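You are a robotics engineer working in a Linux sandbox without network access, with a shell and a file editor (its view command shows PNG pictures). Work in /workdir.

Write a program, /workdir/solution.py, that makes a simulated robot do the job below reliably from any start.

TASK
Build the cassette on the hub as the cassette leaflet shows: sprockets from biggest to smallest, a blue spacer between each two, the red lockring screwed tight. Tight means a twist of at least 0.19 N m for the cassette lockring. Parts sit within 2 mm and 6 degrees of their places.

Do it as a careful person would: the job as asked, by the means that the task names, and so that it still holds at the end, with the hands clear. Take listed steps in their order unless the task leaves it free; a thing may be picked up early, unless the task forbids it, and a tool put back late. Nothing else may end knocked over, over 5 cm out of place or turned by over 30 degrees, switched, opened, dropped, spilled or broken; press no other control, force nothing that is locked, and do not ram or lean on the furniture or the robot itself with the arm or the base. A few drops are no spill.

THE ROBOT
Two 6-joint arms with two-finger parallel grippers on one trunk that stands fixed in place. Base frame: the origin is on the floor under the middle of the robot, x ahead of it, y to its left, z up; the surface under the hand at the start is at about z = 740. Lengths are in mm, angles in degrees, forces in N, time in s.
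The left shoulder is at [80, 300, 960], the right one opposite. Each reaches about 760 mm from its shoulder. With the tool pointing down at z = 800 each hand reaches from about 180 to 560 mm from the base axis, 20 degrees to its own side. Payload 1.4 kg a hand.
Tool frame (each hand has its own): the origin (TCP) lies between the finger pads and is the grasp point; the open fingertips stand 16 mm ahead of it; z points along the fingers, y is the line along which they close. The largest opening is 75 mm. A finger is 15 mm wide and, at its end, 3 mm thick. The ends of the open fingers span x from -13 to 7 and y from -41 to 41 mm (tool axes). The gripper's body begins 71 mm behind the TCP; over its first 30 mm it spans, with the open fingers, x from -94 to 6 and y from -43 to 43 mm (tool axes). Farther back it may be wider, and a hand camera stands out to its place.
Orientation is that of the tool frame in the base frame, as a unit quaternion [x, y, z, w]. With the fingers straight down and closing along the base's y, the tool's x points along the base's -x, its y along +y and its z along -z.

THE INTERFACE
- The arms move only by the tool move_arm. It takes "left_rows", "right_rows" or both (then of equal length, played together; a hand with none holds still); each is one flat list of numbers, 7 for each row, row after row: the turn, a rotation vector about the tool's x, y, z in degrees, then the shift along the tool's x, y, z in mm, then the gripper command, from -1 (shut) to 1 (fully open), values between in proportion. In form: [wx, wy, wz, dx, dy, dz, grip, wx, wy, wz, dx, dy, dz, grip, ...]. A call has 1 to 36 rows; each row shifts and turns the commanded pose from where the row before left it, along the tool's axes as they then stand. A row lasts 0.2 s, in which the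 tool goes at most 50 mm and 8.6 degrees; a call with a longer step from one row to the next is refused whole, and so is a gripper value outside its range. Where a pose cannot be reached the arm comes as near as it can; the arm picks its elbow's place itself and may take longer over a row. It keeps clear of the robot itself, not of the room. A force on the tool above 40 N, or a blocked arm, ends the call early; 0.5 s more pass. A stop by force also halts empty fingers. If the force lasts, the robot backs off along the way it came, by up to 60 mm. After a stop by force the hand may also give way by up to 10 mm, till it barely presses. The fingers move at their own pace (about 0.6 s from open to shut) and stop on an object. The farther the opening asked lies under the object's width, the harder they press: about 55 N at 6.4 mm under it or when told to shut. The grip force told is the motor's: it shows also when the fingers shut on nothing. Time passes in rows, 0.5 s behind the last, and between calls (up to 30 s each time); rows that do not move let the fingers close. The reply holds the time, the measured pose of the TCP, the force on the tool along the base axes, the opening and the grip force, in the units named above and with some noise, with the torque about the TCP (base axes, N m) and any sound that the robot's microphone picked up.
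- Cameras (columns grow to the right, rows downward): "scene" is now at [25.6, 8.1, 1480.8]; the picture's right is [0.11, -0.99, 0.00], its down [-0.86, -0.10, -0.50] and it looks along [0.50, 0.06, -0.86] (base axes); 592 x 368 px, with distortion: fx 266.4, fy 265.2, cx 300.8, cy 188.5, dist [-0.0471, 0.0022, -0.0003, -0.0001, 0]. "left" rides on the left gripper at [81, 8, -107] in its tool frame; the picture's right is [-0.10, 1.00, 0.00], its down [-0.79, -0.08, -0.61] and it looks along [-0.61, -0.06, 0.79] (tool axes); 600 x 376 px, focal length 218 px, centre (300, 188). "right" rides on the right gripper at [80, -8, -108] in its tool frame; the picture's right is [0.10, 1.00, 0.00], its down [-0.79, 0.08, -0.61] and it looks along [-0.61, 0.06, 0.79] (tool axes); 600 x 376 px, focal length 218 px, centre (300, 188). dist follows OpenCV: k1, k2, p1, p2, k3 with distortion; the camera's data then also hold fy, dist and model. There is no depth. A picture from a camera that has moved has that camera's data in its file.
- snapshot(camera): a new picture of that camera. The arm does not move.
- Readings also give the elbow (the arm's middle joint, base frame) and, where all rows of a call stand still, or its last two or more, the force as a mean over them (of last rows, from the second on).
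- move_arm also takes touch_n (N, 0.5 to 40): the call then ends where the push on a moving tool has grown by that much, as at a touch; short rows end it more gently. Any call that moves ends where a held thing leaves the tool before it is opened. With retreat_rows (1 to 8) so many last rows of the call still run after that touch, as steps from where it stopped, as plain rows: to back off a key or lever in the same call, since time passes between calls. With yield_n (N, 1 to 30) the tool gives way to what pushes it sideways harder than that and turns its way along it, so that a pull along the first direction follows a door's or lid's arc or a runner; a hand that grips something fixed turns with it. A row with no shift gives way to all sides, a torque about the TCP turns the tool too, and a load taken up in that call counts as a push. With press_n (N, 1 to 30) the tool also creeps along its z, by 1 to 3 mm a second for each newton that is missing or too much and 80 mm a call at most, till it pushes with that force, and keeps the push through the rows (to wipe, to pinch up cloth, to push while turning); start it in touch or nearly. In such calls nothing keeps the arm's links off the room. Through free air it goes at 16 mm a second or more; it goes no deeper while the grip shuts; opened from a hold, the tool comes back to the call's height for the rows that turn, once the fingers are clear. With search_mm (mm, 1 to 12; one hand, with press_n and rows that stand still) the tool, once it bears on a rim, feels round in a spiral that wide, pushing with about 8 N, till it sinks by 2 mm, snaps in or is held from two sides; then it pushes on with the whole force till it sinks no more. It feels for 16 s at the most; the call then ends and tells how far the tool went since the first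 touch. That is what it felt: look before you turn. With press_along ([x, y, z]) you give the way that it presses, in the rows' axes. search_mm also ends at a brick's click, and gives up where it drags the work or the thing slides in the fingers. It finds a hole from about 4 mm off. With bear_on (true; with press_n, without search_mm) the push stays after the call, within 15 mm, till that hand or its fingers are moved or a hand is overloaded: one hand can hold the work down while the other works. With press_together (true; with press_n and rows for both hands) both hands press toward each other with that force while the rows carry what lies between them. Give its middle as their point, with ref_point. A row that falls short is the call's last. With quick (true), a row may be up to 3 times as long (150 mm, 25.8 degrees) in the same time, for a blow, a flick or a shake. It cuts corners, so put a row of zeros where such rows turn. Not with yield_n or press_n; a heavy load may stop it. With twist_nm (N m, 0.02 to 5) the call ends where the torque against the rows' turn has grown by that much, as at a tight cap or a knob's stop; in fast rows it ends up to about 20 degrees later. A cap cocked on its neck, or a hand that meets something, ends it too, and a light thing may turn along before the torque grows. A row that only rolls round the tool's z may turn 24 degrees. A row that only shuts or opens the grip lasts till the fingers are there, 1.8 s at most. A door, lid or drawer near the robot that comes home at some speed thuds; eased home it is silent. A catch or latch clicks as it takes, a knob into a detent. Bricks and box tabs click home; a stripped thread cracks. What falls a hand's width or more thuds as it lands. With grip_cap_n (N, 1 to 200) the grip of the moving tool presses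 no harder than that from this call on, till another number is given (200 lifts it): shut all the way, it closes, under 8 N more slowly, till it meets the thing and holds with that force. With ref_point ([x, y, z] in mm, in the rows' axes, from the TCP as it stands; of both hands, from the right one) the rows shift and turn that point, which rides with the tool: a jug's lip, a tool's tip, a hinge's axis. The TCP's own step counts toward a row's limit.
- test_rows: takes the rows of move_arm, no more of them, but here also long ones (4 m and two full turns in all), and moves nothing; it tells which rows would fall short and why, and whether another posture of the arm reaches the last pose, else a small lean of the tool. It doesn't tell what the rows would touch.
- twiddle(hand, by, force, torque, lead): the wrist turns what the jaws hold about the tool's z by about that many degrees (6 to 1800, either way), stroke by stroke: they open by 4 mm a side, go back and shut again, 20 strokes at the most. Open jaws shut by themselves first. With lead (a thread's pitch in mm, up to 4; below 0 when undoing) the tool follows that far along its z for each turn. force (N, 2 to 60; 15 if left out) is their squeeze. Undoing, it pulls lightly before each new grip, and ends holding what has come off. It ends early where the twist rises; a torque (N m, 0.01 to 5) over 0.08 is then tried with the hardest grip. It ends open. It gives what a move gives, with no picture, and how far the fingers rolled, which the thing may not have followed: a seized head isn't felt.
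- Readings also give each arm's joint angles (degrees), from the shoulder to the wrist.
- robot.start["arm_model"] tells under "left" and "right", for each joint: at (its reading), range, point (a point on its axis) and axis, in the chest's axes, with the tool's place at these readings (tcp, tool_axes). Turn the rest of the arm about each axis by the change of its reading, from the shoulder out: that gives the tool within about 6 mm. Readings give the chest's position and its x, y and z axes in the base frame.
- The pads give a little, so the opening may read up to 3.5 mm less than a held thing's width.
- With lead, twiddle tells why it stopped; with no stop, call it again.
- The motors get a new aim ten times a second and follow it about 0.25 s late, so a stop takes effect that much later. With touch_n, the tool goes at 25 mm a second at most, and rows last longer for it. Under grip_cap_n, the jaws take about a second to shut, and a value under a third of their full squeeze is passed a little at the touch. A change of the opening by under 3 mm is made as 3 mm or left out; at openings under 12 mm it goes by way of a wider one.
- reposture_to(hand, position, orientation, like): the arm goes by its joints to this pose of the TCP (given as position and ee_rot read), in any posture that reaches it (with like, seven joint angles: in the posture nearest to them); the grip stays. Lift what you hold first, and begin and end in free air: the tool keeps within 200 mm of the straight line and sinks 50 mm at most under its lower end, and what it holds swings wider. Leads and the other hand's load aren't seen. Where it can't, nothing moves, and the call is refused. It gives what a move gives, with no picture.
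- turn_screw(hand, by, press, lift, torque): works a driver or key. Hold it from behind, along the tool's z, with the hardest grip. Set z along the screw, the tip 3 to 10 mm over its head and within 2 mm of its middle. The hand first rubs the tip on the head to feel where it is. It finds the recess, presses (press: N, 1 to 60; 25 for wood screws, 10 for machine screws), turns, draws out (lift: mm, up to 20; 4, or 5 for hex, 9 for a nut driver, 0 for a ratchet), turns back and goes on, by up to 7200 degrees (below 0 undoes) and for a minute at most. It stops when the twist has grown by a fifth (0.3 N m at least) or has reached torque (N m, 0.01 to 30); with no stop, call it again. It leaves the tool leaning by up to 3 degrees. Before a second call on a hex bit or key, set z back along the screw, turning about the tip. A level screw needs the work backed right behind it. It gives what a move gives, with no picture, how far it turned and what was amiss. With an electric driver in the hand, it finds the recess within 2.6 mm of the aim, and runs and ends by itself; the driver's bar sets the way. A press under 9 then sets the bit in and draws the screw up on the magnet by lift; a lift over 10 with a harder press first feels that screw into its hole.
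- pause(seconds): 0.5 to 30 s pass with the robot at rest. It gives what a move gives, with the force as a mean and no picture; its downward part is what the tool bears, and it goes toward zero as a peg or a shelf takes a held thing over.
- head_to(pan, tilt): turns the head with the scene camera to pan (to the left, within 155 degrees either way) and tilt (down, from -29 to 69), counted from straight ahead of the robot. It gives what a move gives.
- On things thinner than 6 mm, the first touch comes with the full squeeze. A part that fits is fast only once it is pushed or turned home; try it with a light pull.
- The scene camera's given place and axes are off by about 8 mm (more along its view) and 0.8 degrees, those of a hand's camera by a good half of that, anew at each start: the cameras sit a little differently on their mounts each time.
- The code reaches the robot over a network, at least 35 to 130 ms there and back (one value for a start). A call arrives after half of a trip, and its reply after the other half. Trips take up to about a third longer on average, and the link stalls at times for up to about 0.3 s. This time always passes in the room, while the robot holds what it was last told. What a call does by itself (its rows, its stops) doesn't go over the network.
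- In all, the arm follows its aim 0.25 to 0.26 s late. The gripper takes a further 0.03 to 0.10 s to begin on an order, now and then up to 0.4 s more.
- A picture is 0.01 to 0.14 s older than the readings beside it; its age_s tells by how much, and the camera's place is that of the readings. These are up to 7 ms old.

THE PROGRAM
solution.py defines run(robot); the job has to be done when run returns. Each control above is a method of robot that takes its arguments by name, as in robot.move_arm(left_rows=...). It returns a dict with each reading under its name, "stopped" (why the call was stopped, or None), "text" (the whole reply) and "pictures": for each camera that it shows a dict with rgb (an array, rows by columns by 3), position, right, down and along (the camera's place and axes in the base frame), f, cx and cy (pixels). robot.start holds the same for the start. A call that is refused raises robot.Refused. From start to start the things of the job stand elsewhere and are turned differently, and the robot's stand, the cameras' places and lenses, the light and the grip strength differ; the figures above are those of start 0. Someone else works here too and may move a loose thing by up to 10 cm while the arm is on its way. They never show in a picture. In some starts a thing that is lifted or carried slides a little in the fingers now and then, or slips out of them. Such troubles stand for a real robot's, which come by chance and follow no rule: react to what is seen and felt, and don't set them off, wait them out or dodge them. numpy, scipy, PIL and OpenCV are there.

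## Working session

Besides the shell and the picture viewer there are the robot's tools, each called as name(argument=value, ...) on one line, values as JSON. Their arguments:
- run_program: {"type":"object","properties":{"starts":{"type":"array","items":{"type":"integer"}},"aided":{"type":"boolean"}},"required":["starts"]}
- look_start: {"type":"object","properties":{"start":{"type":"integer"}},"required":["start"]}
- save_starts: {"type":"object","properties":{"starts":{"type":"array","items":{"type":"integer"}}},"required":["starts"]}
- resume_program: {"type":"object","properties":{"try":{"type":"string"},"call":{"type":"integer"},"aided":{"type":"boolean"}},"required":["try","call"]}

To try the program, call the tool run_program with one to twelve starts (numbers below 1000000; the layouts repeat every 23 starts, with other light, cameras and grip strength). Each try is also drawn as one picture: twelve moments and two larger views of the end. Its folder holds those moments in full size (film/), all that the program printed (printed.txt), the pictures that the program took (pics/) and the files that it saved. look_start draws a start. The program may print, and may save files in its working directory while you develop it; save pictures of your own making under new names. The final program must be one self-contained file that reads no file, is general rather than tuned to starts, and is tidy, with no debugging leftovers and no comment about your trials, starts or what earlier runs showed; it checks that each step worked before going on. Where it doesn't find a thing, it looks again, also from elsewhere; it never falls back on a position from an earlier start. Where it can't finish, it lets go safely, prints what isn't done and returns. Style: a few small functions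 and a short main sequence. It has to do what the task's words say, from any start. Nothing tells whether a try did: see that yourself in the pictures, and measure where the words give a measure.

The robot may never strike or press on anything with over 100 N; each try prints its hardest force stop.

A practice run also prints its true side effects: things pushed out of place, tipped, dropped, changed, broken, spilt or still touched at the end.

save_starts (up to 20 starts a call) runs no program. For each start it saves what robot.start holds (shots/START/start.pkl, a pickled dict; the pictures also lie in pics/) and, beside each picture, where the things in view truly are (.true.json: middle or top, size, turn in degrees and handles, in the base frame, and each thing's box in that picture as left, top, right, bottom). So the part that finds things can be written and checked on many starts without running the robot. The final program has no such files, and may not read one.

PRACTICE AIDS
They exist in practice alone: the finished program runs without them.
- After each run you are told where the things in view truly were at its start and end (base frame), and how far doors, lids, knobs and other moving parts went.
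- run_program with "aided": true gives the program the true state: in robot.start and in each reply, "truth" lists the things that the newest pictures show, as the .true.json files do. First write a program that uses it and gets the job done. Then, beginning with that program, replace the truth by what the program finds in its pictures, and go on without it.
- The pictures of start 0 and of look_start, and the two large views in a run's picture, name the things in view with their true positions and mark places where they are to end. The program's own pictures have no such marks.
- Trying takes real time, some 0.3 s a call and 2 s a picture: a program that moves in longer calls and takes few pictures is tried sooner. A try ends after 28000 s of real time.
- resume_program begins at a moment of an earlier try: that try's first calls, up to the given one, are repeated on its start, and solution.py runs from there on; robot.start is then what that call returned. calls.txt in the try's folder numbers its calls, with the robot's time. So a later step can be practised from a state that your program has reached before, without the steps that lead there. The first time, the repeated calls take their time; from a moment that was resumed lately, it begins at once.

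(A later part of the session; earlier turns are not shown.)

```bash
cd /workdir && cat src/a_kin.py src/e_arm.py
```

```text
from collections import namedtuple
from itertools import islice, product
from operator import itemgetter

import cv2
import numpy as np
from scipy.spatial.transform import Rotation

X, Y, Z = np.eye(3)
inv, norm = np.linalg.inv, np.linalg.norm


# ---------------------------------------------------------------- frames

def turn(vector):
    """The 4x4 frame turned by a rotation vector in degrees."""
    frame = np.eye(4)
    frame[:3, :3] = cv2.Rodrigues(np.radians(np.asarray(vector, float)))[0]
    return frame


def shift(x, y, z):
    frame = np.eye(4)
    frame[:3, 3] = x, y, z
    return frame


def nudge(six):
    return shift(*six[3:]) @ turn(six[:3])


def difference(a, b):
    """The turn and the shift that lead from frame a to frame b, in a's axes."""
    step = inv(a) @ b
    return np.r_[Rotation.from_matrix(step[:3, :3]).as_rotvec(degrees=True), step[:3, 3]]


def between(a, b, count):
    """Evenly spaced frames from after a up to b."""
    return [a @ nudge(difference(a, b) * (k + 1) / count) for k in range(count)]


# ---------------------------------------------------------------- arm kinematics

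SIDE = {"left": 1, "right": -1}
LINKS = [(Z, (20, 0, 0)), (Y, (0, 0, 264)), (Y, (0, 0, 252.24)), (Y, (0, 0, 74)), (-X, (0, 0, 0)), (Z, (44, 0, 166.1))]
LIMITS = np.array([[-140, 140], [-88, 118], [12, 161], [-74.2, 101.8], [-88, 88], [-118, 118]])


def chain(hand, joints):
    """The frame in front of each joint, and last the tool's."""
    frames = [shift(60, 300 * SIDE[hand], 960)]
    for angle, (axis, link) in zip(joints, LINKS):
        frames.append(frames[-1] @ turn(axis * angle) @ shift(*link))
    return np.array(frames)


def leverage(frames, levers, force):
    """The torque about each joint of a force at the end of its lever."""
    axes = np.array([frame[:3, :3] @ axis for frame, (axis, _) in zip(frames, LINKS)])
    return (np.cross(levers, force) * axes).sum(1)


def joints_for(hand, tool):
    """The joint angles for a tool frame; the elbow's is negative by the missing reach."""
    wrist = (tool @ [-44, 0, -166.1, 1])[:3] - [60, 300 * SIDE[hand], 960]
    swing = np.arctan2(wrist[1], wrist[0])
    axes = (turn(-Z * np.degrees(swing)) @ tool)[:3, :3]
    dip = np.arctan2(-axes[2, 2], axes[0, 2])
    out, up = norm(wrist[:2]) - 20 - 74 * np.cos(dip), wrist[2] + 74 * np.sin(dip)
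    upper, fore, span = 264, 252.24, np.hypot(out, up)
    elbow = np.arccos(np.clip((span ** 2 - upper ** 2 - fore ** 2) / (2 * upper * fore), -1, 1))
    shoulder = np.arctan2(out, up) - np.arctan2(fore * np.sin(elbow), upper + fore * np.cos(elbow))
    level = np.array([-np.sin(dip), 0, -np.cos(dip)])
    roll = np.arctan2(-level @ axes[:, 1], level @ axes[:, 0])
    joints = np.degrees([swing, shoulder, elbow, dip + np.pi / 2 - shoulder - elbow, np.arcsin(axes[1, 2]), roll])
    joints[2] -= max(0, span - upper - fore)
    return joints


def in_range(joints):
    """The joints brought into their ranges; an elbow that is too straight is bent without lowering the wrist."""
    bend = np.clip(LIMITS[2, 0] - joints[2], 0, LIMITS[2, 0])
    return (joints - bend * np.array([0, .5, 0, .5, 0, 0])).clip(*LIMITS.T)


def read_tool(reply, hand):
    frame = shift(*reply[hand + "_position"])
    frame[:3, :3] = Rotation.from_quat(reply[hand + "_ee_rot"]).as_matrix()
    return frame


def camera_frame(picture):
    frame = shift(*picture["position"])
    frame[:3, :3] = Rotation.from_matrix(np.transpose([picture["right"], picture["down"], picture["along"]])).as_matrix()
    return frame


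# ---------------------------------------------------------------- one arm

class Trouble(Exception):
    """A step did not work."""


PLAY = np.array([.2, .08, .1, .15, .2, .2])
FRICTION = np.array([.22, .75, .42, .4, .32, .3])
STIFFNESS = np.array([1400, 1400, 1400, 175, 175, 175])


def loads(hand, joints):
    """What the error of each joint's reading may depend on: nothing, gravity, its direction, the angle."""
    frames = chain(hand, joints)
    centres = np.vstack([frames[1:6, :3, 3], place(frames[6], np.array([-30, 0, -100]))])
    masses = np.triu(np.tile([0, 1, .8, .4, 0, .8], (6, 1)))
    torque = leverage(frames, masses @ centres - masses.sum(1)[:, None] * frames[:6, :3, 3], -Z) / (800, 800, 500, 150, 60, 30)
    return np.array([np.ones(6), torque, np.tanh(15 * torque), joints / 90])


class Arm:
    """Moves a hand in the board's frame, allowing for joint friction and for the errors of its readings."""

    def __init__(self, robot, hand, belief):
        self.robot, self.hand, self.belief = robot, hand, belief
        self.lag = Belief()
        self.resume(robot.start)
        self.lag.forget("friction", np.full(6, .1))
        self.lag.forget("bias", np.full(6, .25))
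        self.mount = self.given_mount = inv(self.command) @ camera_frame(robot.start["pictures"][hand])
        self.joints = joints_for(hand, self.command)
        self.weight = 0
        self.asked = self.opening = robot.start[hand + "_gripper_width"]
        self.start_over(np.eye(4))
        self.note(self.command)

    def start_over(self, board):
        """Forget the errors that were learnt, and go by the board's rough frame in the base frame."""
        self.shoulder = inv(board) @ chain(self.hand, [])[0]
        self.belief.forget((self.hand, "base"), [.5, .5, 1, 15, 15, 3])
        self.belief.forget((self.hand, "joints"), np.repeat([1.5, .5, .15, .4], 6))
        self.belief.forget((self.hand, "tip"), [.4, .4, .4, 1.5, 1.5, 2])
        self.belief.forget((self.hand, "play"), PLAY)
        self.belief.forget((self.hand, "size"), [1, 1])

    def resume(self, reply):
        """Rows count from the robot's commanded pose, which is only roughly the pose that it reads."""
        self.command = self.anchor = read_tool(reply, self.hand)
        self.lag.forget("command", [.5, .5, .5, 3, 3, 3])

    def note(self, reading):
        joints = joints_for(self.hand, reading)
        self.lag.forget("bias", np.full(6, .25), .97 * np.exp(-abs(joints - self.joints).max() / 30))
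        self.belief.forget((self.hand, "play"), PLAY, .97 * np.exp(-abs(joints - self.joints) / (.5, 8, 8, 8, 2, 2)))
        self.joints, self.loads = joints, loads(self.hand, joints)

    def base(self):
        return self.shoulder @ nudge(self.belief[self.hand, "base"]) @ inv(chain(self.hand, [])[0])

    def errors(self, load):
        return (self.belief[self.hand, "joints"].reshape(4, 6) * load).sum(0) + self.belief[self.hand, "play"]

    def tool(self, joints=None):
        """Where the tool truly is, now or at these joint readings."""
        true = self.joints + self.errors(self.loads) if joints is None else joints + self.errors(loads(self.hand, joints))
        return self.base() @ chain(self.hand, true)[-1] @ nudge(self.belief[self.hand, "tip"])

    def camera(self):
        return self.tool() @ self.mount

    def solve(self, tool):
        """The joint readings at which the tool truly is there."""
        true = joints_for(self.hand, inv(self.base()) @ tool @ inv(nudge(self.belief[self.hand, "tip"])))
        return true - self.errors(loads(self.hand, true))

    def give(self, joints, force):
        """How far ahead the joints must be commanded for the tool to push with a force."""
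        frames = self.base() @ chain(self.hand, joints)
        return leverage(frames, (frames[6] - frames[:6])[:, :3, 3], force) / STIFFNESS

    def bearing(self, tool, force):
        """The joints to ask for so that the tool, held at this pose, pushes with a force."""
        joints = self.solve(tool)
        return joints + self.give(joints, force)

    def slack(self, *tools):
        """How many degrees these poses stay inside the joints' ranges and off the robot's body."""
        joints = np.array([self.solve(tool) for tool in tools])
        wrist = chain(self.hand, joints[-1, :3])[-1, :3, 3]
        body = max(wrist[0] - 210, wrist[2] - 960) / 4
        return min(body, np.minimum((joints - LIMITS[:, 0]) * (1, 1, .4, 1, 1, 1), LIMITS[:, 1] - joints).min())

    def send(self, aims, **options):
        rows = []
        for aim in aims:
            step = difference(self.command, aim)
            for frame in between(self.command, aim, int(max(norm(step[:3]) / 8.5, norm(step[3:]) / 49)) + 1):
                rows.append([*difference(self.command, frame), min(1, self.asked / 37.5 - 1)])
                self.command = frame
        for first in range(0, len(rows), 36):
            self.reply = self.robot.move_arm(**{self.hand + "_rows": np.ravel(rows[first:first + 36]).tolist()}, **options)
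            self.note(read_tool(self.reply, self.hand))
            halt = self.reply["stopped"] or "out of reach" * ("out of reach" in self.reply["text"])
            for arm in self, self.other:
                arm.opening = self.reply[arm.hand + "_gripper_width"]
                if halt and (arm is self or arm.hand + " hand" in halt):
                    arm.resume(self.reply)
            if halt:
                raise Trouble(f"the {self.hand} arm's move ended early ({halt})")

    def commanded(self, joints, error):
        return self.anchor @ nudge(error) @ inv(self.anchor) @ chain(self.hand, joints)[-1]

    def follow(self, path, free=True, **options):
        """Go through these joint readings, each joint commanded ahead by what its friction takes."""
        aims, way = [], np.zeros(6)
        for last, joints in zip([self.joints, *path], path):
            way = (way + (joints - last) / .1).clip(-1, 1)
            aim = joints + way * (FRICTION + self.lag["friction"]) + self.lag["bias"] + self.give(joints, self.weight * Z)
            aims.append(self.commanded(in_range(aim), self.lag["command"]))
        self.send(aims, **options)
        self.lag.loosen("command", [.01, .01, .01, .15, .15, .15])
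        miss = difference(self.tool(), self.tool(in_range(path[-1])))
        if free and norm(miss / (3, 3, 3, 15, 15, 15)) > .7: log('  MISS', miss)
        if free and norm(miss / (3, 3, 3, 15, 15, 15)) > 1:
            self.resume(self.reply)
        elif free and self.joints[2] > 25 and np.allclose(aim, in_range(aim)):
            nudged = [joints_for(self.hand, self.commanded(self.joints, step)) - self.joints for step in np.eye(6) * .01]
            slopes, moving = np.c_[np.transpose(nudged) * 100, np.diag(way), np.eye(6)], abs(way) == 1
            self.lag.correct(slopes[moving], (path[-1] - self.joints)[moving], .25 if len(path) < 5 else .6)

    def glide(self, tool, pace=8, **options):
        """Move the tool in a straight line, so many millimetres a row."""
        step = difference(self.tool(), tool)
        count = int(max(norm(step[3:]), 3 * norm(step[:3])) / pace) + 1
        self.follow([self.solve(frame) for frame in between(self.tool(), tool, count)], **options)

    def settle(self, tool, tolerance=1.2):
        for _ in range(4):
            if norm(difference(self.tool(), tool) * (.4, .4, .4, 1, 1, 1)) < tolerance:
                break
            self.glide(tool)
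            if norm(difference(self.tool(), tool)[3:]) > 16:
                raise Trouble(f"the {self.hand} hand is held up")

    def grip(self, opening, force=100):
        self.asked = opening
        self.follow([self.joints] * 2, grip_cap_n=force)

    def let_go(self, gap):
        """Stop pushing, then open the fingers by a gap."""
        self.weight = 0
        self.follow([self.joints])
        self.grip(min(75, self.opening + gap))

    def lift(self, height):
        self.glide(shift(0, 0, height) @ self.tool(), free=False)

    def snapshot(self):
        return self.robot.snapshot(camera=self.hand)["pictures"][self.hand]

    def find_mount(self, pictures):
        """Place the camera on the hand by the open fingers, which stand still in all its pictures."""
        view = View(dict(pictures[0], rgb=np.mean([picture["rgb"] for picture in pictures], 0)))
        frames = [shift(0, 0, depth) @ inv(self.given_mount) for depth in range(-40, 41, 10)]
        fits = [view.fit(finger_model(self.hand), frame, np.diag([.3] * 3 + [25] * 3)) for frame in frames]
        fit, frame = max(zip(fits, frames), key=lambda pair: pair[0].share)
        log('  mount', fit.share)
        if fit.share > .45:
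            self.mount = inv(frame @ nudge(fit.nudge))
```

```bash
cd /workdir && cat src/g_task.py
```

```text
# ---------------------------------------------------------------- the steps

def scan_for_board(robot):
    for pan in None, 0, 25, -25:
        if pan is not None:
            robot.head_to(pan=pan, tilt=55)
        board, match = find_board(robot.snapshot(camera="scene")["pictures"]["scene"])
        log('  scan', pan, match, board[:2, 3], heading_of(board[:, 0]))
        if match > .2:
            return board
    raise Trouble("the green board is not to be seen")


def calibrate(bench, arm, aside):
    """Learn from three views where a hand and its camera truly are. Tells whether the views fit the board."""
    side, pictures = SIDE[arm.hand], []
    arm.asked = 75
    for x, y, z, swing, tilt in (-200, 300, 950, 0, 15), (-170, 200, 900, -45, 15), (-160, 300, 850, 25, 25):
        bench.travel(arm, bench.facing(arm, np.array([x - aside, MAT[1] + side * y, z + aside]), tilt, side * swing))
        pictures.append(arm.snapshot())
    if arm.mount is arm.given_mount:
        arm.find_mount(pictures + [bench.robot.start["pictures"][arm.hand]])
    return arm.mount is not arm.given_mount and np.mean([bench.look(arm, picture).board_share for picture in pictures]) > .42 - aside / 400


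def survey(bench, afresh):
    """Make sure of both hands' places; if their views don't fit, start over from what the scene camera shows."""
    for aside in 0, 15, 30:
        if afresh or aside:
            board = scan_for_board(bench.robot)
            for arm in bench.arms.values():
                arm.start_over(board)
        if all(calibrate(bench, arm, aside) for arm in bench.arms.values()):
            return
        park_both(bench)
    raise Trouble("the hand cameras don't show the board")


def park_both(bench):
    """Take both hands out of the way, the upper one first."""
    for arm in sorted(bench.arms.values(), key=lambda arm: -arm.tool()[2, 3]):
        bench.park(arm)


def straddle(heading, tilt, depth, middle=(2, 0, 12)):
    """The tool with its fingers on both sides of a lying part, their tips this deep under its middle."""
    grasp = pointing((0, 0, 0), heading, tilt) @ inv(shift(*middle))
    return shift(0, 0, depth_of(grasp) - depth) @ grasp


def depth_of(grasp):
    return -place(grasp, np.array([6, 0, 16]))[2]


def shallow(grasp):
    """Whether the fingertips have to rest on what lies under the part."""
    return depth_of(grasp) < 0


def stands(frame):
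    return abs(frame[2, 2]) < .5


def pinched(grasp):
    return abs(grasp[2, 1]) > .8


def grasps(part):
    """Ways to hold a part by its edges, as (cost, tool frame in the part's frame).

    A sprocket that is too wide for the fingers is held between its bore and its rim.
    Where there is no room under a part, upright fingers still get hold of its edges."""
    if stands(part.frame):
        styles = [(abs(tilt - 24) / 2 + lean ** 2 / 4, tilt, lean, part.depth) for tilt, lean in product((20, 26, 32, 35, 38), range(0, 13, 3))]
    else:
        styles = [(abs(tilt - 12) / 2 + 5 * (part.depth - depth), tilt, 0, depth) for tilt in range(5, 46, 5)
                  for depth in {part.depth, min(part.depth, 7)}]
        styles += [(40 + 3 * tilt, tilt, 0, min(1.5, part.half - 2)) for tilt in range(0, 31, 5)]
    for (cost, tilt, lean, depth), angle in product(styles, range(0, 360, 5 if stands(part.frame) else 10)):
        if not part.wide:
            yield cost, straddle(angle, tilt, depth)
        for side in (1, -1) * part.wide:
            inner = turn(Z * (angle - 90 * side)) @ shift(0, side * 14, 0) @ turn(X * -side * lean)
            yield cost, inner @ straddle(0, tilt, depth, (-min(7.5, tilt / 2), 0, 0)) @ shift(0, side * part.width / 2, 0)


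def strain(arm, *tools):
    """A cost for how near these poses bring the arm to its limits."""
    slack = arm.slack(*tools) if arm.slack(tools[-1]) > 2 else 0
    return abs(arm.solve(tools[0])) @ (.05, 0, 0, 0, .05, .1) - 1.5 * min(slack, 12) if slack > 2 else np.inf


def crowding(free):
    """A cost for how little room there is, by a test of whether a margin is free."""
    return 60 / (sum(map(free, (2, 5, 10, 15))) + .01) ** 1.5


def placements(bench, arm, grasp):
    """Ways to hold the part over the hub, its notches over the ribs, as (cost, frame on the hub's axis)."""
    lowest = THREAD_TOP if bench.part.wide and not pinched(grasp) else bench.stack_top()
    for angle, droop in product(range(30, 390, 40 if bench.part.teeth else 20), (1, 2, 3, 4) if pinched(grasp) else (0,)):
        frame = turn(Z * angle) @ turn(np.cross(Z, grasp[:3, 2]) * droop)
        tools = [bench.hub(z) @ frame @ grasp for z in (ABOVE_HUB, lowest)]
        yield droop ** 2 / 2 + strain(arm, *tools, tools[1] @ shift(0, 0, -30 * pinched(grasp))), frame


def approach(bench, grasp):
    """The poses on the way to a grasp of the part; a shallow one ends just above it."""
    pose, depth = bench.pose(), depth_of(grasp)
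    heights = depth + 15, depth + bench.part.half + 3 + 2 * (depth < 4), 3.5 * shallow(grasp)
    return [shift(0, 0, lift) @ pose @ shift(0, 0, height) @ grasp for lift, height in zip((15, 0, 0), heights)]


def ways_to_take(bench, arm):
    """Grasps with which a hand can both take the part and bring it to the hub, the easier ones first."""
    pose, options = bench.pose(), []
    crossing = max(0, (MAT[1] - pose[1, 3]) * SIDE[arm.hand]) / (2 if stands(pose) else 20)
    for cost, grasp in grasps(bench.part):
        tools = approach(bench, grasp)
        cost += strain(arm, *tools) + crossing
        if cost < np.inf:
            cost += 15 * sum(norm(difference(tool, tools[-1])) < 15 for tool in bench.part.tried)
            options.append((cost, grasp, tools))
    for cost, grasp, tools in sorted(options, key=itemgetter(0)):
        if bench.clear(arm, tools[-1], 2, True):
            cost += min(cost for cost, _ in placements(bench, arm, grasp))
            cost += crowding(lambda margin: all(bench.clear(arm, tool, margin, True) for tool in tools))
            if cost < IMPOSSIBLE:
                yield cost, arm, grasp


def reach_for_part(bench):
    """Bring a hand near the part, for the easiest grasp to which there is a free way."""
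    options = [option for arm in bench.arms.values() for option in islice(ways_to_take(bench, arm), 40)]
    for _, arm, grasp in sorted(options, key=itemgetter(0)):
        bench.park(arm.other)
        arm.asked, tools = bench.part.opening, approach(bench, grasp)
        path = bench.route(arm, tools[0])
        if path:
            log('  plan', arm.hand, np.degrees(np.arcsin(grasp[2, :2])), 'depth %.1f' % depth_of(grasp), arm.solve(tools[-1]), 'cost %.0f' % _)
            bench.part.tried.append(tools[-1])
            arm.follow(path)
            return arm, grasp
    raise Trouble("no hand reaches it")


def see_part(bench, arm):
    if not bench.see(arm):
        raise Trouble("it is not where it should be")


def see_hub(bench, arm):
    for doubt in 0, 1, 4:
        bench.belief.loosen("hub", doubt * np.array([2, 8, 8]))
        if bench.look(arm).hub_share > .3:
            return
    raise Trouble("the hub is not to be seen")


def take(bench):
    part = bench.part
    arm, grasp = reach_for_part(bench)
    for stage, tolerance in (1, 2.5), (2, 1.2), (2, 1.5):
        see_part(bench, arm)
        arm.settle(approach(bench, grasp)[stage], tolerance)
    if shallow(grasp):
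        arm.follow([arm.bearing(bench.pose() @ grasp, -push * Z) for push in (0, 0, 1, 3, 5)], free=False)
        arm.weight = -5
        log('   pressed', difference(bench.pose() @ grasp, arm.tool()))
    arm.grip(0, 22 if part.wide else 100)
    if abs(arm.opening - part.width) > 8:
        raise Trouble("the fingers missed it")
    held = inv(arm.tool()) @ bench.pose()
    held[1, 3] = inv(grasp)[1, 3]
    bench.expect(part, arm.tool() @ held, SLIP + (0, 0, 4 * part.wide, 0, part.wide, 0), arm)
    lift_out(arm)
    see_part(bench, arm)


def lift_out(arm):
    """Lift the held part straight up; if it jams, let it go."""
    start = arm.tool()
    arm.follow([arm.solve(shift(0, 0, z) @ start) for z in range(0, 33, 4)], free=False)
    log('   lifted', (arm.tool() - start)[:3, 3], arm.opening)
    if arm.tool()[2, 3] < start[2, 3] + 18:
        arm.glide(start, free=False)
        arm.let_go(14)
        raise Trouble("it is stuck")


def on_hub(bench):
    """How far the part is from the hub's axis, and how high."""
    x, y, z = (inv(bench.hub()) @ bench.pose())[:3, 3]
    return np.hypot(x, y), z


def rim_grasp(part, arm, angle):
    return turn(Z * angle) @ shift(max(part.radius + 3, 44), 0, 0) @ turn(Y * -90) @ turn(Z * 90 * SIDE[arm.hand])


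def at_rim(bench, grasp):
    """The level tool for a pinch of the part, which may lie askew."""
    pose = bench.pose()
    level, rim = turn(Z * heading_of(pose[:3, 0])), -grasp[:3, 2] * (bench.part.radius - 6)
    return shift(*place(pose, rim) - place(level, rim)) @ level @ grasp


def pinches(bench, arms):
    for arm, angle in product(arms, range(0, 360, 3)):
        grasp = rim_grasp(bench.part, arm, angle)
        tool = at_rim(bench, grasp)
        cost = strain(arm, tool, tool @ shift(0, 0, -40))
        if cost < np.inf and not bench.solid(place(tool, hand_points(24)), 2, [arm.other] * (len(arms) == 1)).any():
            yield cost / 2 + min(cost for cost, _ in placements(bench, arm, grasp)), (arm, grasp)


def pinch(bench):
    """Take a wide sprocket by its faces, from the other hand or from the top of the hub."""
    part, giver = bench.part, bench.holder
    arm, grasp = best(pinches(bench, [giver.other] if giver else bench.arms.values()))
    log('  plan', arm.hand, arm.solve(at_rim(bench, grasp)))
    if not giver:
        bench.park(arm)
        bench.watch(arm.other, bench.hub(SPLINE_TOP)[:3, 3])
    arm.asked = 24
    bench.travel(arm, at_rim(bench, grasp) @ shift(0, 0, -40))
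    for back, tolerance in (20, 2.5), (0, 1.5):
        bench.look(arm)
        arm.settle(at_rim(bench, grasp) @ shift(0, 0, -back), tolerance)
    bench.look(arm)
    arm.grip(0)
    if not .5 < arm.opening < 4:
        raise Trouble("the fingers missed its rim")
    see_part(bench, arm.other)
    bench.expect(part, bench.pose(), [3, 3, 3, 2, 2, 2], arm)
    if giver:
        giver.grip(part.opening)
        giver.lift(30)


def carry(bench):
    """Bring the part over the hub, leaving room at a wide sprocket's rim for the other hand."""
    part, arm = bench.part, bench.holder
    grasp = inv(bench.pose()) @ arm.tool()
    taker = place(rim_grasp(part, arm.other, -90 * SIDE[arm.hand]), hand_points(24))

    def nearness(frame):
        return crowding(lambda margin: not in_hand(place(inv(frame @ grasp), taker), arm.opening, 8 + 2 * margin).any())

    frame = best((cost + (nearness(frame) if part.wide else 0), frame) for cost, frame in placements(bench, arm, grasp))
    bench.travel(arm, shift(30 * part.wide, 0, 0) @ bench.hub(ABOVE_HUB) @ frame @ grasp)
    see_part(bench, arm)


def spiral(reach):
    """Steps that feel round for the way onto the hub, as (nudge of the part from where it rests, push)."""
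    for t in np.linspace(0, 1, int(6 + 4 * reach)):
        size = reach * np.sin(np.pi * t ** 1.5)
        yield np.r_[Z * size * np.sin(9 * t), polar(size, (400 + 150 * reach) * t) - .5 * Z], -(.7 + t ** 3) * Z


def hook(ahead, reach):
    """Steps in which a ring's near side dips past the ledge and is pushed against the hub, which centres it."""
    side = np.cross(ahead, Z)
    for t in np.linspace(0, 1, 14):
        tilt, back, push = (np.interp(t, (.1, .4, .6, 1), values) for values in ((8, 8, 8, 0), (2, 0, 0, 0), (0, .8, .8, .3)))
        yield np.r_[side * tilt, -back * ahead - (.7 + t) * Z], reach * push * (ahead + .4 * np.sin(14 * t) * side) - (.7 + t ** 3) * Z


def thread_on(bench, watcher):
    """Lower the held part over the hub and feel for the way in. Tells whether it sank past its resting height."""
    part, arm = bench.part, bench.holder
    frame = best(placements(bench, arm, inv(bench.pose()) @ arm.tool()))
    at = lambda z, step=np.zeros(6): bench.hub(part.rest + z) @ nudge(step) @ frame @ inv(bench.pose()) @ arm.tool()
    for attempt, reach in enumerate((2, 2.5, 3.5, 4.5)):
        steps = list(spiral(reach) if part.teeth else hook(polar(1, heading_of(-at(0)[:, 0])), reach))
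        first = steps[0][0] * (1, 1, 1, 1, 1, 0)
        for z, tolerance in (max(0, THREAD_TOP - part.rest) + 7, 1.5), (5, 1), (4, 1.2):
            if on_hub(bench)[1] > part.rest + z or z < 6:
                see_part(bench, watcher)
                arm.settle(at(z, first), tolerance)
        path = [arm.solve(at(z, first)) for z in (2, 1, 0)] + [arm.bearing(at(0, step), push) for step, push in steps]
        arm.follow(path + [arm.bearing(at(-2), -2.5 * Z)], free=False)
        log('   spiral')
        bench.see(watcher)
        if threaded(bench):
            log('   force', arm.reply[arm.hand + '_gripper_force'], 'attempts', attempt + 1)
            return True
    return False


def slide_down(arm, drop):
    down = shift(0, 0, -drop) @ arm.tool()
    for push in range(4):
        if arm.tool()[2, 3] > down[2, 3] + 1.5:
            arm.follow([arm.bearing(tool, -.5 * push * Z) for tool in between(arm.tool(), down, 3 if push else 7)], free=False)
            log('   down', (arm.tool() - down)[:3, 3])


def put_on(bench):
    """Slide the held part onto the hub and let it go. A hand that pinches can't see it, so the other one watches."""
    part, arm = bench.part, bench.holder
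    watcher, seat = arm.other if part.wide else arm, bench.seat()
    if part.wide:
        bench.watch(watcher, bench.hub(SPLINE_TOP)[:3, 3])
    see_hub(bench, watcher)
    room_to_sink = part.rest - seat > 4
    if not thread_on(bench, watcher) and room_to_sink:
        raise Trouble("it doesn't go onto the hub")
    slide_down(arm, (arm.tool()[2, 3] if part.wide else on_hub(bench)[1]) - seat - (5.5 if bench.stack else 3))
    bench.expect(part, bench.seated(), RELEASED)
    arm.let_go(4 if part.wide else 12)
    if part.wide:
        arm.glide(arm.tool() @ shift(0, 0, -42), 5, free=False)
    arm.lift(20 if part.wide else 930 - arm.tool()[2, 3])
    see_part(bench, watcher)
    if not threaded(bench):
        raise Trouble("it has not gone onto the hub")


def threaded(bench):
    """Whether the part lies round the hub, with no side of it caught on top."""
    (offset, z), rest = on_hub(bench), bench.part.rest
    highest = z + 18 * np.sin(np.radians(max(0, slant(bench) - 2.5)))
    return offset < 5 and slant(bench) < 20 and bench.seat() - 4 < highest < rest - min(2.5, .6 + .2 * (rest - bench.seat()))


def slant(bench):
    return np.degrees(np.arccos(bench.pose()[2, 2].clip(-1, 1)))


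def press_home(bench):
    """See that the part lies on the stack; push it down with both fingertips while it doesn't."""
    part, seat = bench.part, bench.seat()
    for push in 0, 4, 8:
        if push:
            normal, span = bench.pose()[:3, 2], min(62, 2 * part.radius - 10) if part.teeth else 38
            tools = [(arm, bench.hub(seat) @ straddle(angle, tilt, -part.half - 2, (6, 0, 16)))
                     for arm, angle, tilt in product(bench.arms.values(), range(0, 360, 10), range(10, 41, 10))]
            arm, tool = best((strain(arm, shift(0, 0, ABOVE_HUB - seat) @ tool, tool) - 200 * abs(normal @ tool[:3, 1]), (arm, tool)) for arm, tool in tools)
            bench.park(arm.other)
            arm.asked = span + 10
            bench.travel(arm, shift(0, 0, ABOVE_HUB - seat) @ tool)
            for z in THREAD_TOP, on_hub(bench)[1] + 6:
                bench.look(arm)
                arm.settle(shift(0, 0, z - seat) @ tool)
            arm.grip(span)
            arm.follow([arm.solve(frame) for frame in between(arm.tool(), tool, 8)] + [arm.bearing(tool, -push * Z)], free=False)
            arm.let_go(10)
            arm.lift(930 - arm.tool()[2, 3])
            bench.expect(part, bench.seated(), RELEASED)
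            see_part(bench, arm)
        if on_hub(bench)[1] < seat + 1.8 and slant(bench) < 5:
            log('   SEATED %.2f %.1f' % (on_hub(bench)[1] - seat, slant(bench)))
            return
    raise Trouble("it doesn't slide down to its place")


def screw_tight(bench):
    """Turn the lockring, stroke by stroke, till the twist stands well above what the free turning showed."""
    part, z, twists = bench.part, on_hub(bench)[1], [.14] * 5 + [.3]
    ahead = lambda arm: heading_of(bench.hub()[:3, 3] - arm.shoulder[:3, 3])
    at = lambda arm, angle, lift=0: shift(*bench.hub()[:2, 3], z + lift) @ straddle(ahead(arm) + angle, 22, min(5, z - SPLINE_TOP - 1.8))
    sweep = lambda arm: [angle for angle in range(80, -81, -8) if arm.slack(at(arm, angle, 3)) > 2]
    arm = best((norm(difference(arm.tool(), at(arm, 0))) / 50 - len(sweep(arm)), arm) for arm in bench.arms.values() if sweep(arm))
    bench.park(arm.other)
    arm.asked, angle = 54, 0
    bench.travel(arm, at(arm, angle, 20))
    for _ in range(14):
        angles = sweep(arm)
        arm.follow([arm.solve(at(arm, a, 3)) for a in np.linspace(angle, angles[0], len(angles))])
        bench.see(arm)
        z, angle = on_hub(bench)[1], angles[0]
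        arm.settle(at(arm, angle))
        arm.grip(0, 40)
        if abs(arm.opening - part.width) > 5:
            raise Trouble("the fingers missed it")
        tight = lambda: min(twists[-2:]) > np.median(twists) + .32
        while angle > angles[-1] and not tight():
            start, angle = angle, max(angles[-1], angle - (4 if max(twists[-2:]) > np.median(twists) + .1 else 24))
            arm.follow([arm.bearing(at(arm, a), -.5 * Z) for a in np.arange(angle, start, 6)[::-1]], free=False)
            twists.append(arm.reply[arm.hand + "_ft_torque"][2])
            log('   turn', angle, (arm.tool() - at(arm, angle))[:3, 3], arm.reply[arm.hand + '_ft_torque'], arm.reply[arm.hand + '_contact_force'], arm.opening)
        arm.let_go(13)
        if tight():
            arm.lift(35)
            see_part(bench, arm)
            if on_hub(bench)[1] > RING_HOME + 2.2:
                raise Trouble("it is tight before it is down")
            return
    raise Trouble("it doesn't get tight")


# ---------------------------------------------------------------- finding a lost part

def lying_places(bench, arm, picture):
    """Frames at which something round and of the part's size seems to lie."""
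    part = bench.part
    view = View(dict(picture, rgb=cv2.GaussianBlur(picture["rgb"], (0, 0), 2 if part.teeth else .5)))
    outline = (ring_model(part.radius - 5, 16.8, 0, ANY) if part.teeth else part.model[part.model[:, 7] != ANY])[::2]
    grid = np.array(list(product(range(-400, 110, 4), range(-700, 470, 4), (745, 765))), float)
    sight = arm.camera()[:3, 3] - grid
    grid = grid[view.inside[view.index(view.pixel(place(inv(arm.camera()), grid)))] & (sight[:, 2] > .45 * norm(sight, axis=1))]
    pixels, ahead = (view.pixel(place(inv(arm.camera()), grid[:, None] + outline[:, :3] + step * outline[:, 3:6])) for step in (0, .1))
    scores = view.agreement(pixels, -1j * np.exp(1j * np.angle(ahead - pixels)), int(outline[0, 7]), 1.5)
    scores = (np.tanh(8 * scores) * view.inside[view.index(pixels)]).mean(1)
    for other in bench.waiting[1:]:
        scores[norm(grid - other.frame[:3, 3], axis=1) < 30] = -1
    for _ in range(10 * bool(len(grid))):
        spot = grid[scores.argmax()]
        scores[norm(grid - spot, axis=1) < 35] = -1
        yield shift(*spot)


def possible(bench, arm, frame):
    """Whether a sighting can be true: not seen edge on, not one of the other parts, and not inside the hub."""
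    eye, points = (inv(frame) @ arm.camera())[:3, 3], place(frame, bench.part.model[:, :3])
    others = [(inv(frame) @ other.frame)[:3, 3] for other in bench.waiting[1:]]
    mistaken = any(norm(other) < 60 and norm(np.cross(other, eye)) < 18 * norm(eye) for other in others)
    return eye[2] > .33 * norm(eye) and not mistaken and bench.solid(points[points[:, 2] > 775], -2, ()).sum() < 9


def best_sighting(bench, arm, frames, view):
    """The share of the part's edges that the best fit near any of these frames finds, and its frame."""
    part, fits = bench.part, [(0, frames[0])]
    for frame, angle in product(frames, range(0, 360 if part.teeth else 1, 40)):
        frame = frame @ turn(Z * angle)
        fit = view.fit(bench.visible(arm, part.model, frame), inv(arm.camera()) @ frame, np.diag([8, 8, 10, 4, 4, 6]) ** 2)
        if possible(bench, arm, frame @ nudge(fit.nudge)):
            fits.append((fit.share, frame @ nudge(fit.nudge)))
    return max(fits, key=itemgetter(0))


def look_at(bench, frame):
    """Take a picture of the face of a part at this frame."""
    arm = bench.arms["left" if frame[1, 3] > MAT[1] else "right"]
    bench.park(arm.other)
    bench.watch(arm, place(frame, 60 * Z) - 60 * Z)
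    return arm, arm.snapshot()


def sightings(bench, last):
    """Look at one spot after the other, and at what seems to be the part again from near."""
    hub = bench.hub(SPLINE_TOP)
    frames = [last, bench.part.home] + [bench.hub(z) @ turn(Z * 30) for z in np.linspace(bench.stack_top(), bench.part.rest + 2, 4)]
    spots = [last if stands(last) else shift(*last[:2, 3], 830)] * int(norm((last - hub)[:2, 3]) > 90)
    spots += [shift(0, y, 0) @ hub for y in (20, -20)] + [shift(x, MAT[1] + y, 850) for x in (-60, -260) for y in (120, -120, 350, -350)]
    for spot in spots:
        arm, picture = look_at(bench, spot)
        view = bench.look(arm, picture)
        share, frame = best_sighting(bench, arm, frames + list(lying_places(bench, arm, picture)), view)
        log('  sighting %.2f' % share, frame[:3, 3], np.degrees(frame[:2, 2]))
        if share > .35:
            arm, picture = look_at(bench, frame)
            yield best_sighting(bench, arm, [frame], bench.look(arm, picture))


def locate(bench):
    """Search for the part on the hub, in its place on the board, and wherever it may have fallen."""
    last, found = bench.pose(), []
    bench.expect(bench.part, np.eye(4), NUDGED)
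    for share, frame in sightings(bench, last):
        log('  FOUND %.2f' % share, frame[:3, 3], np.degrees(frame[:2, 2]))
        if share > .4:
            found.append((-share, frame))
        if share > .5:
            break
    bench.expect(bench.part, best(found) if found else last, NUDGED)
    if not found:
        raise Trouble("it is nowhere to be seen")


def withdraw(bench, arm):
    """Open a hand that is near things, and draw it back along its fingers."""
    if arm.asked == 0:
        arm.let_go(14)
    if not bench.clear(arm, arm.tool(), 30):
        arm.glide(arm.tool() @ shift(0, 0, -40), free=False)
        arm.lift(15)


def set_down(bench):
    """Lower the held part onto what is under it, and let it go."""
    arm = bench.holder
    if not arm:
        return
    drop = next(drop for drop in range(0, 1000, 2) if not bench.clear(arm, shift(0, 0, -drop - 2) @ arm.tool(), 1))
    arm.lift(-drop)
    bench.expect(bench.part, bench.pose(), NUDGED)
    withdraw(bench, arm)


def free_hands(bench):
    """Draw back each hand that doesn't hold the part any more."""
    if bench.holder and (bench.holder.asked or bench.holder.opening < .5):
        bench.expect(bench.part, bench.pose(), NUDGED)
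    for arm in bench.arms.values():
        if arm is not bench.holder:
            withdraw(bench, arm)


# ---------------------------------------------------------------- the job

def fit_part(bench):
    """Bring the part in work from wherever it is to its place."""
    part = bench.part
    if bench.holder or not threaded(bench):
        if not bench.holder and not (part.wide and on_hub(bench)[0] < 15):
            take(bench)
        if bench.holder and not pinched(inv(part.frame)):
            carry(bench)
        if part.wide and not (bench.holder and pinched(inv(part.frame))):
            pinch(bench)
        put_on(bench)
    (screw_tight if part is bench.waiting[-1] else press_home)(bench)


def regroup(bench, retry):
    """Get ready for another try; every second time the part is taken afresh."""
    free_hands(bench)
    if retry % 2 == 0:
        set_down(bench)
    if not bench.holder:
        park_both(bench)
        survey(bench, False)
        locate(bench)


def works(step, bench, *arguments):
    """Tell whether a step works, and print why if it doesn't."""
    try:
        step(bench, *arguments)
        return True
    except (Trouble, bench.robot.Refused) as trouble:
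        print(f"{bench.part.name}: {trouble}" if bench.part else trouble)
        report(bench, trouble)
        return False


def add_part(bench, part):
    bench.expect(part, part.home, [2, 2, 4, .5, 2, 1] if part.wide else [.5, .5, 3, 2, 2, .3])
    for retry in range(7):
        if (retry == 0 or works(regroup, bench, retry)) and works(fit_part, bench):
            return bench.stack_up()
    raise Trouble("it could not be fitted")


def build(bench):
    for part in list(bench.waiting):
        add_part(bench, part)


def run(robot):
    bench = Bench(robot)
    if works(survey, bench, True) and works(build, bench):
        print("The cassette is built and its lockring is tight.")
        log('DONE')
    else:
        print("Not done:", ", ".join(part.name for part in bench.waiting))
        works(free_hands, bench)
        works(set_down, bench)
    works(park_both, bench)
```

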